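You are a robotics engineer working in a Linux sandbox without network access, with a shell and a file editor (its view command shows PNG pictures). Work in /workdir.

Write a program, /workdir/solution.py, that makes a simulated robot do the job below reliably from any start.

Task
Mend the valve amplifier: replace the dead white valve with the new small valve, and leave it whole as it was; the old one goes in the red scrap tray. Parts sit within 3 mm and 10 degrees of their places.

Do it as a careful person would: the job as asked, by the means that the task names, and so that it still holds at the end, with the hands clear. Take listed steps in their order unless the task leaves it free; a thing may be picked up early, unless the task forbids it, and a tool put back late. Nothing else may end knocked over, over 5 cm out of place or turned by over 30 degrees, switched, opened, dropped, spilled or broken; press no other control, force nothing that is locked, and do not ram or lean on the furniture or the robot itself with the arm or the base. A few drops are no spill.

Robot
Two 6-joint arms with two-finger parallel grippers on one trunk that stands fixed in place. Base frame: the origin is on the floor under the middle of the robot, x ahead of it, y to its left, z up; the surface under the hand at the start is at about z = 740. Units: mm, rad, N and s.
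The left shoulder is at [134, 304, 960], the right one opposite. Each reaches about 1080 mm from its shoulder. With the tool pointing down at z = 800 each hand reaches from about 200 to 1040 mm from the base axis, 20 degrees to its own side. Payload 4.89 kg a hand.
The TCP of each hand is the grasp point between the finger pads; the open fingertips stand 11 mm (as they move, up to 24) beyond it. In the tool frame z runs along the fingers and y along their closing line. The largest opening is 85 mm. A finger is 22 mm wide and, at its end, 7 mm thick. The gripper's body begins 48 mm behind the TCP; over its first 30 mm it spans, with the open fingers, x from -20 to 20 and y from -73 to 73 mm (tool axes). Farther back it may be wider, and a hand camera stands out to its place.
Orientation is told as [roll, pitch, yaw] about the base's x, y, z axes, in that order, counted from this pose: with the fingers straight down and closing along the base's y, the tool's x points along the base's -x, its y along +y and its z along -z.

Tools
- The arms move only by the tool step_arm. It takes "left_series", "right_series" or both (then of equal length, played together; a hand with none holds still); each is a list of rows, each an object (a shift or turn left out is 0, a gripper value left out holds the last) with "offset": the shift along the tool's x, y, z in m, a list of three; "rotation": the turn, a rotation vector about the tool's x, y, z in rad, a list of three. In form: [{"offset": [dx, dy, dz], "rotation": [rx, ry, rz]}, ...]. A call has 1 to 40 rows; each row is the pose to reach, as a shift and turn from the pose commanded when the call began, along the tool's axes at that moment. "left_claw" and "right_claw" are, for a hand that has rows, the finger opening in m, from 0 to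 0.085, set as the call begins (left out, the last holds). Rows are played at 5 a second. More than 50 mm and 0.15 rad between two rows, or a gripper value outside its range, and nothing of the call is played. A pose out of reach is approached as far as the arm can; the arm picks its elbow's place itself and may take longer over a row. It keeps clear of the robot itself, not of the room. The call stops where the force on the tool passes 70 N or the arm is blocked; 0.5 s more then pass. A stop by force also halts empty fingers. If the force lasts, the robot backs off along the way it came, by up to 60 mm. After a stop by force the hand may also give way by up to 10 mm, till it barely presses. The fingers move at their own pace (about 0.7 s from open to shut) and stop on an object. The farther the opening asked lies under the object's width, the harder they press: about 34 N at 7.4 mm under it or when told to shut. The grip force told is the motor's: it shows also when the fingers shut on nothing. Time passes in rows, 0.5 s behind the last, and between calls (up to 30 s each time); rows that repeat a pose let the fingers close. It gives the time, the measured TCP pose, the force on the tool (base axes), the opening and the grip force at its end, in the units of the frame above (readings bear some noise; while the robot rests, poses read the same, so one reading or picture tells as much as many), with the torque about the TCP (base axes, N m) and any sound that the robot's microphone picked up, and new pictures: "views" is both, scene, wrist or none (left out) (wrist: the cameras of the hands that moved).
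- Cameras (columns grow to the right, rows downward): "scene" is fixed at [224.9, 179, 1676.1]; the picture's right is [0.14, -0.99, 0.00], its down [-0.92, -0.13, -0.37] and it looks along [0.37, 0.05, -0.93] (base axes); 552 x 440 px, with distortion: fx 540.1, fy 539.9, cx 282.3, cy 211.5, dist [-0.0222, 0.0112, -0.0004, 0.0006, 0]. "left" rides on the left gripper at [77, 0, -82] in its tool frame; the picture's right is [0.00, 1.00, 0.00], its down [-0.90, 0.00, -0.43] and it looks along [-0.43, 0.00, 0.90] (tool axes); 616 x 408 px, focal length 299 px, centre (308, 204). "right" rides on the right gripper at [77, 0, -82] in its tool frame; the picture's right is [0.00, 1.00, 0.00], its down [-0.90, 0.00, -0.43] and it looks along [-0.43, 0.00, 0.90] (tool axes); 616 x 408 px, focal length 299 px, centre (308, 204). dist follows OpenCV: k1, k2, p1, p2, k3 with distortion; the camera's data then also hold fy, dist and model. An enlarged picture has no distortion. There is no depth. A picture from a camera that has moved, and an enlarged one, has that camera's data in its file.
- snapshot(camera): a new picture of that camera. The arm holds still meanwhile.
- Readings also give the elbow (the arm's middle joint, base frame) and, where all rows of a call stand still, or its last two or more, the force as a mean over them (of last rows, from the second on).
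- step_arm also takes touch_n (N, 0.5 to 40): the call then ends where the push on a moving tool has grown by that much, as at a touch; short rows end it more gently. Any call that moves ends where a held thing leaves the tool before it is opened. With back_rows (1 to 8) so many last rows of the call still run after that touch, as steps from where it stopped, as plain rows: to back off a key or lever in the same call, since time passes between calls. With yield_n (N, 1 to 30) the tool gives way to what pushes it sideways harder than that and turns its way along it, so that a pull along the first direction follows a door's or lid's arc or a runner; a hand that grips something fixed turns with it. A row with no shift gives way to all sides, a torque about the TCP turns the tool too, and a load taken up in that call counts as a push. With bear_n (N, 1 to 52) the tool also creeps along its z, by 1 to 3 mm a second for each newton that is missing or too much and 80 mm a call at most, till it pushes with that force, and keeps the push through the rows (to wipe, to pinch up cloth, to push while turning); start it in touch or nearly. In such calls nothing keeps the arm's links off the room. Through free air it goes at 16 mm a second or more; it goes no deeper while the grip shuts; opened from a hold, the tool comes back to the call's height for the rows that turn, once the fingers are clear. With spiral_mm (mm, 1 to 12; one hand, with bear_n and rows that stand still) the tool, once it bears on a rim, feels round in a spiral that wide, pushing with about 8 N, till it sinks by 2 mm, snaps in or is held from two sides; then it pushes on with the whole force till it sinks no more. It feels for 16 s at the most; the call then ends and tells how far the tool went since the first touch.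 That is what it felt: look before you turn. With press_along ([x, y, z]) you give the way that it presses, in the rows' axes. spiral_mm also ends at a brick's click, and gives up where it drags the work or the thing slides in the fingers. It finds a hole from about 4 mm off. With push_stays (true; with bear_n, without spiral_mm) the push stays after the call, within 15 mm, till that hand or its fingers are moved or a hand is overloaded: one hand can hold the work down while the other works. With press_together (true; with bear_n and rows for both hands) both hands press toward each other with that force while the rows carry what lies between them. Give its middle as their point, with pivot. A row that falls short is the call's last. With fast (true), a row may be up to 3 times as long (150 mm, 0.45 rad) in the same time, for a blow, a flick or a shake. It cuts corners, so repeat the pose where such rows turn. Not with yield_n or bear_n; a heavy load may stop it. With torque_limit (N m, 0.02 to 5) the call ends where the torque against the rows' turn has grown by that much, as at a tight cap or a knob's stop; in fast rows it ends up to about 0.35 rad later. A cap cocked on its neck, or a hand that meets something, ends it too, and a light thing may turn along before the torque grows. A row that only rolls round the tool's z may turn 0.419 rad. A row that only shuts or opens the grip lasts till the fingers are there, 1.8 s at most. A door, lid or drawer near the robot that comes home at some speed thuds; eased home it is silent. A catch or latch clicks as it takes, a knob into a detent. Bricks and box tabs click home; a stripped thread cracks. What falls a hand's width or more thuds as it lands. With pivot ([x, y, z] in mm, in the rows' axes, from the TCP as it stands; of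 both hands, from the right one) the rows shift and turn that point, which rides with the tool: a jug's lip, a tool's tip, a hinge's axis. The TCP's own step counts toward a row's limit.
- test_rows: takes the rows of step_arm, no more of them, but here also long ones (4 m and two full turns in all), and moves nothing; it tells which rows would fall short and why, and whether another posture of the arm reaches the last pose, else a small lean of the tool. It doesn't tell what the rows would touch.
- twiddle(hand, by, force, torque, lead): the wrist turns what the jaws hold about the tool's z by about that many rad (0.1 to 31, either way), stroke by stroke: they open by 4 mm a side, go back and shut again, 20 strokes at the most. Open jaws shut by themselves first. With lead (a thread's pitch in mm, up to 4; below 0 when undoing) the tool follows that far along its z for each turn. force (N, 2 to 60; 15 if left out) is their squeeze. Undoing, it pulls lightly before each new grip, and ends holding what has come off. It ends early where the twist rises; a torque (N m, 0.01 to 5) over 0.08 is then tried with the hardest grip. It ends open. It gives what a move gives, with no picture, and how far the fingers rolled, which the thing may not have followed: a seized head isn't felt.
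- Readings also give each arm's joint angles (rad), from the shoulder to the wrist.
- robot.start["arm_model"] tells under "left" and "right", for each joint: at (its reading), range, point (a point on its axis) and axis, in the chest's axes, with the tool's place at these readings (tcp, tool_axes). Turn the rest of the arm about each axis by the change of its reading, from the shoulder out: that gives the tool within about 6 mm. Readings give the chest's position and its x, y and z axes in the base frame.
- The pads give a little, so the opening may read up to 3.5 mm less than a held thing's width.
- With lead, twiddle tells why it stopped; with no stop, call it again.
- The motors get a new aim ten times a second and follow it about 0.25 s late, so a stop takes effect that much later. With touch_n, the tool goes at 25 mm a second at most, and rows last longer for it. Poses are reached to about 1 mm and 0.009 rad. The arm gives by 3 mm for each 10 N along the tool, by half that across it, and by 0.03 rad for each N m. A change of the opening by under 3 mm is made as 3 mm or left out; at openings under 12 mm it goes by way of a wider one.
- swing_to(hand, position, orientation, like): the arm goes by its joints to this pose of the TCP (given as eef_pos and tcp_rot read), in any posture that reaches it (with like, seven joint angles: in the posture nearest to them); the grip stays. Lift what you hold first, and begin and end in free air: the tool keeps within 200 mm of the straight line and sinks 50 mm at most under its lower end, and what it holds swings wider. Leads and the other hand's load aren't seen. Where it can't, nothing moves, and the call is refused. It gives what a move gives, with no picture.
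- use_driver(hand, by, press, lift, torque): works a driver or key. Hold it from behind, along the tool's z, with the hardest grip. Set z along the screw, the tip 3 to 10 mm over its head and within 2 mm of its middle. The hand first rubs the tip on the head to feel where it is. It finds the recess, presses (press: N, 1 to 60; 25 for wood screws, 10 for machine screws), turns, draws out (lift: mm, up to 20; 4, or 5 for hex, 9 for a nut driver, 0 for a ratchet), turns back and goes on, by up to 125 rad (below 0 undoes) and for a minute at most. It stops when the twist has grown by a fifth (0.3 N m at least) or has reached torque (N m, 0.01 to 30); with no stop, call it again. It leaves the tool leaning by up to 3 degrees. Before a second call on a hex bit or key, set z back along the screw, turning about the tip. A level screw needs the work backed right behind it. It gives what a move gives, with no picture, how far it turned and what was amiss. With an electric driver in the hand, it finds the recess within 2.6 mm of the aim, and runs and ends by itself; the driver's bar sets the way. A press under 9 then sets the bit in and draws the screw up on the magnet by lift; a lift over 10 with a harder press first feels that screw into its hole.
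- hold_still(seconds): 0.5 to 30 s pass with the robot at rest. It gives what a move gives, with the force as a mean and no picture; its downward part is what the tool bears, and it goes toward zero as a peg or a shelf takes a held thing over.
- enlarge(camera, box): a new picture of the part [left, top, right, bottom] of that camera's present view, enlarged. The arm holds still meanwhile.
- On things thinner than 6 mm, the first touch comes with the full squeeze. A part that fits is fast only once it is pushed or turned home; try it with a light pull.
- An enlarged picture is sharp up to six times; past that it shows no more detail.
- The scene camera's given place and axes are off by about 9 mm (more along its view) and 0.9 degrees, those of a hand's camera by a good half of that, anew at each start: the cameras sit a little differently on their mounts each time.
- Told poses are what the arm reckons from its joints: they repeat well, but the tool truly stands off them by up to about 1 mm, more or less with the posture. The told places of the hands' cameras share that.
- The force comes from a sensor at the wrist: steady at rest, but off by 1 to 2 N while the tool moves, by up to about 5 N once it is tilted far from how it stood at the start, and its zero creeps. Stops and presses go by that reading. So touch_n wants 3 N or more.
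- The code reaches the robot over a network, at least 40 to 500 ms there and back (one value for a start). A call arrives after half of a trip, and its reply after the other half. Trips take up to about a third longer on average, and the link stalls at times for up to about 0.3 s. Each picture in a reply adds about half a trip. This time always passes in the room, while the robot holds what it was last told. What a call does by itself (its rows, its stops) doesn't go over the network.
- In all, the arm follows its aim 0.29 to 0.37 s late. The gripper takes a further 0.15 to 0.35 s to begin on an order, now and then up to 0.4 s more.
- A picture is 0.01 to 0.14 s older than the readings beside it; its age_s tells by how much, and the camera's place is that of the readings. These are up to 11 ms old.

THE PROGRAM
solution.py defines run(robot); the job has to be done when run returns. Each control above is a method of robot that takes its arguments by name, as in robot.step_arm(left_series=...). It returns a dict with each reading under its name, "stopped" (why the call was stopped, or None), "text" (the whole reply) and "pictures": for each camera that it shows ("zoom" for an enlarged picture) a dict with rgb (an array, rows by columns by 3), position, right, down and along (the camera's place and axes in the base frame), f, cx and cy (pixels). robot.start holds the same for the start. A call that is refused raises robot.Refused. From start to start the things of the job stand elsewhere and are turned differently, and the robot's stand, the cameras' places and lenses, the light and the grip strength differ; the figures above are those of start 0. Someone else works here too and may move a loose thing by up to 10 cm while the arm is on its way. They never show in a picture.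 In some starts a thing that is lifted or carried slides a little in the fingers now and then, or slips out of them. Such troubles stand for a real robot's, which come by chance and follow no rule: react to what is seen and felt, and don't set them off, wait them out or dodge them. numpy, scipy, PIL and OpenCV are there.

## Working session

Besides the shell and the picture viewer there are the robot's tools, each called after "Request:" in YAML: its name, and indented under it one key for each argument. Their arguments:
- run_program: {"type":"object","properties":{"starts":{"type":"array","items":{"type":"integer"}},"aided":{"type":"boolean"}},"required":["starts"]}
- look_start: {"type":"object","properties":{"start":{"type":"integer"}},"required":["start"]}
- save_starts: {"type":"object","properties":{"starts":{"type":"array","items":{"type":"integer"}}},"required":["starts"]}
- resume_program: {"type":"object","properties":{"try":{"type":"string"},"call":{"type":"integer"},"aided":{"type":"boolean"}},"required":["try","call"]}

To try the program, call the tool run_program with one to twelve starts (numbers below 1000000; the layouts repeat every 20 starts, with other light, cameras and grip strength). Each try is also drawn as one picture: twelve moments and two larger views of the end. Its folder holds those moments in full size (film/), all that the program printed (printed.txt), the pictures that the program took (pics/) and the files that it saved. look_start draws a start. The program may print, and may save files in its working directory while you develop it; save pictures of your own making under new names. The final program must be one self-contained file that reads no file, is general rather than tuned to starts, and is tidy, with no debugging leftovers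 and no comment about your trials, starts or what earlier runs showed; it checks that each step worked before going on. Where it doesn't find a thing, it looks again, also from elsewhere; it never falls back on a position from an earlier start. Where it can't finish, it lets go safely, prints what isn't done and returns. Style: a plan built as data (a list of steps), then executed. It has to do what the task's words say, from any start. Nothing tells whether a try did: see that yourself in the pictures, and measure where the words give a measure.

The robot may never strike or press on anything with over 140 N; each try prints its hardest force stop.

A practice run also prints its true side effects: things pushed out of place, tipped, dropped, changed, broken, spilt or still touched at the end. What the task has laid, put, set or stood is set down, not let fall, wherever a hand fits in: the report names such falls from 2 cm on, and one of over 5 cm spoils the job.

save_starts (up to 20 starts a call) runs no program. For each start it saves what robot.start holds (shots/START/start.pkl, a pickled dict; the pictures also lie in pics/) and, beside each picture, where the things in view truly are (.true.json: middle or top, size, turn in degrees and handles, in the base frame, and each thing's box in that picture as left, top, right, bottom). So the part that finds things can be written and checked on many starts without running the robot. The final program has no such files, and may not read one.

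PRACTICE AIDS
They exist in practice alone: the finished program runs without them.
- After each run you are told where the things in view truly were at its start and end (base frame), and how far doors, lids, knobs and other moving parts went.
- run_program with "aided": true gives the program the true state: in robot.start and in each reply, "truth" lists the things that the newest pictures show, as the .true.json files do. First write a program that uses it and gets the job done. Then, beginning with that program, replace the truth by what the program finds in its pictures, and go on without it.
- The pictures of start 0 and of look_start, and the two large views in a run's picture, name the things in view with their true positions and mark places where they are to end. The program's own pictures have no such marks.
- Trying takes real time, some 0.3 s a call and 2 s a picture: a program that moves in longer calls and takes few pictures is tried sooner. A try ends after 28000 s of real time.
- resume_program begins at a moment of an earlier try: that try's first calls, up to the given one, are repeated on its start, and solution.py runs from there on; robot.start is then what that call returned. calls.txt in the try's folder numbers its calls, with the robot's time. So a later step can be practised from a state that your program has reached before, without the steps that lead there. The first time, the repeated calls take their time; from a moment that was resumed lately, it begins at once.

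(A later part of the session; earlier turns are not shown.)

```bash
cd /workdir && ls -la . dev runs && cat dev/p1_motion.py
```

```text
.:
total 36
drwxr-xr-x  7 agent agent 4096 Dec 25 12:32 .
drwxr-xr-x 22 root  root  4096 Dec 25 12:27 ..
drwxr-xr-x  2 agent agent 4096 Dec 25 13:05 dev
drwxr-xr-x  2 agent agent 4096 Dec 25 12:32 pics
drwxr-xr-x 20 agent agent 4096 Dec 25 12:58 runs
drwxr-xr-x 22 agent agent 4096 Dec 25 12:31 shots
-rw-r--r--  1 agent agent 4945 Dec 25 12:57 solution.py
drwxr-xr-x  3 agent agent 4096 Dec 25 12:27 start0

dev:
total 48
drwxr-xr-x 2 agent agent  4096 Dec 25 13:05 .
drwxr-xr-x 7 agent agent  4096 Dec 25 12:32 ..
-rw-r--r-- 1 agent agent  1261 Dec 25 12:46 kin.py
-rw-r--r-- 1 agent agent  1254 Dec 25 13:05 layouts.py
-rw-r--r-- 1 agent agent  2577 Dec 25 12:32 lib0.py
-rw-r--r-- 1 agent agent   439 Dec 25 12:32 mont.py
-rw-r--r-- 1 agent agent  1155 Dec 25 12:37 ortho.py
-rw-r--r-- 1 agent agent 17249 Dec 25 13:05 p1_motion.py

runs:
total 80
drwxr-xr-x 20 agent agent 4096 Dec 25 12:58 .
drwxr-xr-x  7 agent agent 4096 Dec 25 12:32 ..
drwxr-xr-x  4 agent agent 4096 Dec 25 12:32 002_start0
drwxr-xr-x  4 agent agent 4096 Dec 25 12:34 003_start0
drwxr-xr-x  3 agent agent 4096 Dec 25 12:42 004_start0
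drwxr-xr-x  4 agent agent 4096 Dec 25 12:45 005_start0
drwxr-xr-x  4 agent agent 4096 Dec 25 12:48 006_start0
drwxr-xr-x  4 agent agent 4096 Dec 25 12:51 007_start1
drwxr-xr-x  4 agent agent 4096 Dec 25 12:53 007_start10
drwxr-xr-x  4 agent agent 4096 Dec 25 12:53 007_start11
drwxr-xr-x  4 agent agent 4096 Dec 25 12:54 007_start12
drwxr-xr-x  4 agent agent 4096 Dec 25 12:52 007_start2
drwxr-xr-x  4 agent agent 4096 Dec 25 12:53 007_start3
drwxr-xr-x  4 agent agent 4096 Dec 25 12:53 007_start4
drwxr-xr-x  4 agent agent 4096 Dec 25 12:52 007_start5
drwxr-xr-x  4 agent agent 4096 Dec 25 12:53 007_start6
drwxr-xr-x  4 agent agent 4096 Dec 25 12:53 007_start7
drwxr-xr-x  4 agent agent 4096 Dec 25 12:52 007_start8
drwxr-xr-x  4 agent agent 4096 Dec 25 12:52 007_start9
drwxr-xr-x  4 agent agent 4096 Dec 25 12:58 008_start0
"""Replace the dead valve of a valve amplifier with the left hand.

The can comes off and is stood on the bench, the dead valve is laid in the tray, the new one is
stood in its wooden block, taken again from above with its stripe toward the hand camera and
pushed home, and the can goes back on. Lengths are in mm, poses are 4 x 4 matrices in the base
frame. A part's own frame has its origin at its foot and z along its axis.
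"""
import itertools
import math
from collections import namedtuple
from dataclasses import dataclass

import cv2
import numpy as np
from scipy.optimize import least_squares
from scipy.spatial.transform import Rotation

TABLE = 740.0
DECK = TABLE + 55.0
SOCKET_TOP = DECK + 15.0
BLOCK_TOP = TABLE + 22.0
TRAY_FLOOR = TABLE + 4.0
TRAY_RIM = TABLE + 32.0
SPIGOT = 14.0
PAD_TIP = 22.0
FULLY_OPEN = 85.0

# length; radius where it is gripped; radius that it lies on; place of a side grip from the foot
Kind = namedtuple("Kind", "length radius girth station")
VALVE = Kind(86.0, 14.5, 16.0, 54.0)
CAN = Kind(92.0, 20.5, 20.5, 50.0)

# The amplifier about its small socket, x away from the front: centre, half sizes, rounding.
AMPLIFIER = [
    ((38, 55, DECK - 28), (85, 170, 28), 0),
    ((-54, 30, DECK - 28), (8, 125, 11), 0),
    ((80, 45, DECK + 30), (38, 36, 30), 0),
    ((82, 165, DECK + 36), (41, 43, 36), 0),
    ((87, -85, DECK + 20), (0, 0, 22), 18),
    ((0, 117, DECK + 45), (0, 0, 43), 19),
    ((0, 177, DECK + 45), (0, 0, 43), 19),
]
TRUNK = [((-20, 0, 420), (170, 520, 420), 0), ((60, 420, 900), (0, 0, 70), 80)]

X, Y, Z = np.eye(3)


class Trouble(Exception):
    """A step did not work out; it may be tried again."""


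# ---------------------------------------------------------------------------------- geometry

def unit(v):
    return v / np.linalg.norm(v, axis=-1, keepdims=True)


def rigid(position=(0, 0, 0), turn=(0, 0, 0)):
    pose = np.eye(4)
    pose[:3, :3] = cv2.Rodrigues(np.array(turn, float))[0]
    pose[:3, 3] = position
    return pose


def spin(angle):
    return rigid(turn=Z * angle)


def frame(position, z, x):
    z = unit(np.asarray(z, float))
    x = unit(x - z * (z @ x))
    pose = rigid(position)
    pose[:3, :3] = np.column_stack([x, np.cross(z, x), z])
    return pose


def moved(pose, shift):
    return rigid(shift) @ pose


def place(pose, points):
    return np.asarray(points, float) @ pose[:3, :3].T + pose[:3, 3]


def inverse(pose):
    return np.linalg.inv(pose)


def turn_of(pose):
    return Rotation.from_matrix(pose[:3, :3]).as_rotvec()


def heading(angle):
    return np.array([math.cos(angle), math.sin(angle), 0.0])


def bearing(v):
    return math.atan2(v[1], v[0])


def wrap(angle):
    return (angle + math.pi) % math.tau - math.pi


def degrees(*angles):
    return [math.radians(a) for a in angles]


def circle(count):
    return np.arange(count) * math.tau / count


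def lying(kind, x, y, yaw, floor=TABLE):
    """A part on its side with its middle over (x, y), its top toward yaw and its x axis up."""
    return frame(np.array([x, y, floor + kind.girth]) - heading(yaw) * kind.length / 2, heading(yaw), Z)


def middle(kind, pose):
    return place(pose, Z * kind.length / 2)


def between(start, end, stride, swing, long_way=False):
    """Poses on a straight line from start to end, with the twist about the tool's z kept apart."""
    z0, z1 = start[:3, 2], end[:3, 2]
    axis = np.cross(z0, z1)
    tilt = axis / max(np.linalg.norm(axis), 1e-9) * math.atan2(np.linalg.norm(axis), z0 @ z1)
    rest = inverse(rigid(turn=tilt) @ start) @ end
    twist = bearing(rest[:3, 0])
    if long_way:
        twist -= math.copysign(math.tau, twist)
    shift = end[:3, 3] - start[:3, 3]
    count = math.ceil(max(np.linalg.norm(shift) / stride, math.hypot(np.linalg.norm(tilt), twist) / swing, 1))
    poses = []
    for part in np.arange(1, count + 1) / count:
        pose = rigid(turn=tilt * part) @ start @ spin(twist * part)
        pose[:3, 3] = start[:3, 3] + shift * part
        poses.append(pose)
    return poses


# ------------------------------------------------------------------------------------- the arm

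class Linkage:
    """One arm's kinematics, from the model that the robot tells."""

    JOINTS = [0, 1, 3, 4, 5, 6]

    def __init__(self, start, side):
        model, chest = start["arm_model"][side], np.array(start["chest position"])
        self.home = np.array(model["at"])[self.JOINTS]
        self.low, self.high = (np.array(model["range"])[self.JOINTS] + [0.08, -0.08]).T
        self.low[2], self.low[4], self.high[4] = 0.4, 0.45, 2.5
        self.points = np.array(model["point"])[self.JOINTS] + chest
        self.axes = unit(np.array(model["axis"])[self.JOINTS])
        self.tool = frame(model["tcp"] + chest, model["tool_axes"][2], np.array(model["tool_axes"][0]))

    def forward(self, angles):
        turn, shift, points, axes = np.eye(3), np.zeros(3), [], []
        for point, axis, angle in zip(self.points, self.axes, angles - self.home):
            points.append(turn @ point + shift)
            axes.append(turn @ axis)
            turn = turn @ cv2.Rodrigues(axis * angle)[0]
            shift = points[-1] - turn @ point
        chain = rigid(shift)
        chain[:3, :3] = turn
        return chain @ self.tool, np.array(points), np.array(axes)

    def solve(self, pose, near=None):
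        """Joint angles for a pose: next to the angles given, else in the arm's usual posture."""
        angles = (self.home if near is None else near).copy()
        if near is None:
            angles[5] += bearing((inverse(self.tool) @ pose)[:3, 0]) * (self.axes[5] @ self.tool[:3, 2])
        for _ in range(25):
            reached, points, axes = self.forward(angles)
            error = np.r_[(pose - reached)[:3, 3] / 300, cv2.Rodrigues(pose[:3, :3] @ reached[:3, :3].T)[0].ravel()]
            if np.linalg.norm(error) < 2e-3:
                if near is None:
                    angles[5] = wrap(angles[5])
                return angles if np.all((self.low < angles) & (angles < self.high)) else None
            slope = np.vstack([np.cross(axes, reached[:3, 3] - points).T / 300, axes.T])
            step = np.linalg.solve(slope.T @ slope + 1e-4 * np.eye(6), slope.T @ error)
            angles += step * min(1.0, 0.5 / np.abs(step).max())
        return None

    def balls(self, angles):
        """Forearm and wrist as spheres (x, y, z, radius), with room to spare."""
        _, (_, _, elbow, wrist, knuckle, hand), axes = self.forward(angles)
        outward = unit(wrist - knuckle)
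        forearm = [np.r_[elbow + (wrist - elbow) * t, 72 - 20 * t] for t in np.linspace(0, 1, 7)]
        return np.array(forearm + [np.r_[p, 54] for p in (
            wrist + 20 * outward, (wrist + knuckle) / 2, knuckle - 10 * axes[4], (knuckle + hand) / 2, hand)])


def hand_balls(opening):
    """Fingers, gripper and camera as spheres in the tool frame; the first 16 are the pads."""
    half, drawn = opening / 2, 11 * max(0.0, (opening - 35) / 50) ** 2
    pads = [(x, s * (half + y), z - drawn, r) for s in (-1, 1) for x, y, z, r in (
        (-7, 4, 18, 4), (7, 4, 18, 4), (-5, 5, 8, 6), (5, 5, 8, 6),
        (-5, 6, -2, 7), (5, 6, -2, 7), (-5, 6, -12, 7), (5, 6, -12, 7))]
    links = [(0, s * y, z, r) for s in (-1, 1) for y, z, r in (
        (half + 18, -32 - drawn, 15), (half + 5, -38 - drawn, 19), (half / 2 + 36, -56 - drawn, 17),
        (55, -80 - drawn, 19), (18, -72, 26))]
    body = [(0, 0, -115, 46), (0, 0, -150, 46), (0, 0, -190, 48), (-43, 0, -95, 26), (-43, 0, -118, 26),
            (82, 0, -102, 30), (55, 0, -120, 18)]
    return np.array(pads + links + body, float)


def part_balls(kind, pose):
    along = np.linspace(10, kind.length - 10, 5)
    return np.column_stack([place(pose, np.outer(along, Z)), np.full(5, kind.girth)])


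class Arm:
    """Plays poses on one arm and keeps its latest readings."""

    def __init__(self, robot, side):
        self.robot, self.side, self.reading = robot, side, robot.start
        self.linkage = Linkage(robot.start, side)
        self.aim = self.pose
        self.heard = ""

    @property
    def pose(self):
        pose = rigid(self.reading[self.side + "_eef_pos"])
        pose[:3, :3] = Rotation.from_euler("xyz", self.reading[self.side + "_tcp_rot"]).as_matrix() * [-1, 1, -1]
        return pose

    @property
    def angles(self):
        return np.array(self.reading[self.side + "_joint angles"])[Linkage.JOINTS]

    @property
    def opening(self):
        return self.reading[self.side + "_opening"]

    def play(self, poses, claw=None, **options):
        """Go through the poses. Returns why the robot stopped early, or None."""
        for first in range(0, len(poses), 40):
            chunk, back = poses[first:first + 40], inverse(self.aim)
            rows = [{"offset": ((back @ p)[:3, 3] / 1000).tolist(), "rotation": turn_of(back @ p).tolist()}
                    for p in chunk]
            order = {self.side + "_series": rows}
            if claw is not None:
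                order[self.side + "_claw"] = claw / 1000
            self.reading = self.robot.step_arm(**order, **options)
            self.heard += " " + str(self.reading.get("heard", ""))
            gap = inverse(chunk[-1]) @ self.pose
            if self.reading["stopped"] or "bear_n" in options or np.linalg.norm(gap[:3, 3]) > 4:
                self.aim = self.pose
            else:
                self.aim = chunk[-1] @ rigid(gap[:3, 3] * 0.4, turn_of(gap) * 0.4)
            if self.reading["stopped"]:
                return self.reading["stopped"]
        return None

    def line(self, goal, stride=25.0, swing=0.1, rest=0, **options):
        return self.play(between(self.aim, goal, stride, swing) + [goal] * rest, **options)

    def fingers(self, opening):
        self.play([self.aim] * 3, claw=opening)


# ------------------------------------------------------------------------------------ the room

class Room:
    """What is known to stand about, as named groups of rounded boxes."""

    def __init__(self):
        self.groups = {}
        self.put("table", np.eye(4), [((1000, 0, TABLE - 50), (2000, 2000, 50), 0)])
        self.put("trunk", np.eye(4), TRUNK)

    def put(self, name, pose, boxes):
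        self.groups[name] = [(pose @ rigid(centre), np.array(half, float), rounding)
                             for centre, half, rounding in boxes]

    def put_part(self, name, kind, pose):
        self.put(name, pose, [((0, 0, kind.length / 2), (0, 0, kind.length / 2 - 12), kind.girth)])

    def forget(self, name):
        self.groups.pop(name, None)

    def boxes(self, ignore=()):
        return [box for name, group in self.groups.items() if name not in ignore for box in group]

    def clearance(self, balls, ignore=()):
        poses, halves, roundings = (np.array(column) for column in zip(*self.boxes(ignore)))
        local = np.einsum("nbi,bij->nbj", balls[:, None, :3] - poses[:, :3, 3], poses[:, :3, :3])
        beyond = np.abs(local) - halves
        distance = np.linalg.norm(np.maximum(beyond, 0), axis=2) + np.minimum(beyond.max(axis=2), 0)
        return float((distance - roundings - balls[:, 3:]).min())


Option = namedtuple("Option", "cost poses note", defaults=[None])


class Pilot:
    """Chooses poses and ways for the working arm that keep clear of the room."""

    def __init__(self, arm, room):
        self.arm, self.room = arm, room
        self.load = np.zeros((0, 4))
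        self.crossings = []

    def clearance(self, pose, angles, opening, ignore=(), loaded=False):
        hand = np.vstack([hand_balls(opening), self.load]) if loaded else hand_balls(opening)
        hand[:, :3] = place(pose, hand[:, :3])
        links = self.arm.linkage.balls(angles)
        folded = np.linalg.norm(hand[:, None, :3] - links[:8, :3], axis=2) - hand[:, 3:] - links[:8, 3]
        low = self.room.clearance(hand[:16], ignore)
        rest = self.room.clearance(np.vstack([hand[16:], links]), ignore)
        spare = self.room.clearance(np.vstack([hand, links]), (*ignore, "table"))
        return min(low, rest, folded.min()), spare

    def choose(self, options, opening, ignore=(), wanted=15.0):
        """The best option whose poses are all in reach and clear, or None."""
        best, least = None, math.inf
        for option in sorted(options, key=lambda o: o.cost):
            if option.cost >= least:
                break
            angles, room_left = None, wanted
            for pose in option.poses:
                angles = self.arm.linkage.solve(pose, angles)
                hard, spare = (-1, 0) if angles is None else self.clearance(pose, angles, opening, ignore)
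                if hard < 0:
                    break
                room_left = min(room_left, spare)
            else:
                cost = option.cost + 2 * (1 - room_left / wanted) + 0.1 * np.abs(angles - self.arm.angles).max()
                if cost < least:
                    best, least = option, cost
        return best and best._replace(cost=least)

    def ways(self, start, goal):
        """Lists of corners to go by, the short and low ones first."""
        def over(pose, height, where=None):
            return moved(pose, np.r_[(pose[:2, 3] if where is None else where), height] - pose[:3, 3])

        def effort(corners):
            points = np.array([c[:3, 3] for c in [start] + corners])
            return np.linalg.norm(np.diff(points, axis=0), axis=1).sum() + 3 * bool(len(self.load)) * points[:, 2].max()

        ways = [[goal]]
        for rise in (0, 25, 55, 90, 140, 200):
            height = max(start[2, 3], goal[2, 3]) + rise
            ways.append([over(start, height), over(goal, height), goal])
            for spot in self.crossings:
                ways.append([over(start, height), over(start, height, spot), over(goal, height, spot),
                             over(goal, height), goal])
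                ways += [[over(start, height), over(turned, height, spot), over(goal, height), goal]
                         for turned in (start, goal)]
        return sorted(ways, key=effort)

    def route(self, goal, opening, ignore=(), margin=6.0):
        start, first, last = self.arm.aim, self.arm.angles, self.arm.linkage.solve(goal)
        if last is None:
            return None
        ends = [(pose[:3, 3], self.clearance(pose, angles, opening, ignore, True)[0] - 1)
                for pose, angles in ((start, first), (goal, last))]
        stride, swing = (30.0, 0.12) if len(self.load) else (42.0, 0.14)

        def follow(poses, angles):
            for pose in poses:
                angles = self.arm.linkage.solve(pose, angles)
                needed = min([margin] + [gap + 0.1 * np.linalg.norm(pose[:3, 3] - at) for at, gap in ends])
                if angles is None or self.clearance(pose, angles, opening, ignore, True)[0] < needed:
                    return None
            return angles

        for corners in self.ways(start, goal):
            poses, angles = [start], first
            for corner in corners:
                if np.allclose(corner, poses[-1], atol=1e-3):
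                    continue
                turning = not np.allclose(corner[:3, :3], poses[-1][:3, :3], atol=0.02)
                for long_way in (False, True)[:1 + turning]:
                    leg = between(poses[-1], corner, stride, swing, long_way)
                    reached = follow(leg, angles)
                    if reached is not None:
                        poses, angles = poses + leg + [corner], reached
                        break
                else:
                    break
            else:
                return poses[1:] or [goal]
        return None

    def travel(self, goal, claw=None, ignore=()):
        poses = self.route(goal, max(self.arm.opening, claw or 0), ignore)
        if poses is None:
            raise Trouble("there is no free way for the arm")
        stopped = self.arm.play(poses, claw)
        if stopped or np.linalg.norm((self.arm.pose - goal)[:3, 3]) > 5:
            raise Trouble("the arm did not get there: %s" % (stopped or "it fell short"))


# --------------------------------------------------------------------------------------- grips

def grip_on(station, depth, lean, flipped=False):
    """The tool in a part's frame, coming from its +x side and leaning over its top by lean.

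    The tool's axis meets the part's at station, depth beyond the TCP. The camera is on the
    side of the part's foot unless flipped.
    """
    z = -X * math.cos(lean) - Z * math.sin(lean)
    x = X * math.sin(lean) - Z * math.cos(lean)
    return frame(Z * station - z * depth, z, -x if flipped else x)


def side_grip(kind, lean, roll=0.0, flipped=False):
    """A grip on a lying part with the fingertips just off the bench, or None if that is too shallow."""
    corner = 11 * abs(math.sin(lean)) * math.cos(roll) + (kind.radius + 14) * abs(math.sin(roll))
    depth = PAD_TIP - (kind.girth - 3 - corner) / (math.cos(lean) * math.cos(roll))
    return grip_on(kind.station, max(depth, 4.0), lean, flipped) if depth < 19 else None


def top_grip(kind, lean=0.0):
    return grip_on(kind.length - 20, 0.0, math.pi / 2 - lean)


def backed(pose, distance):
    return pose @ rigid(-Z * distance)
```

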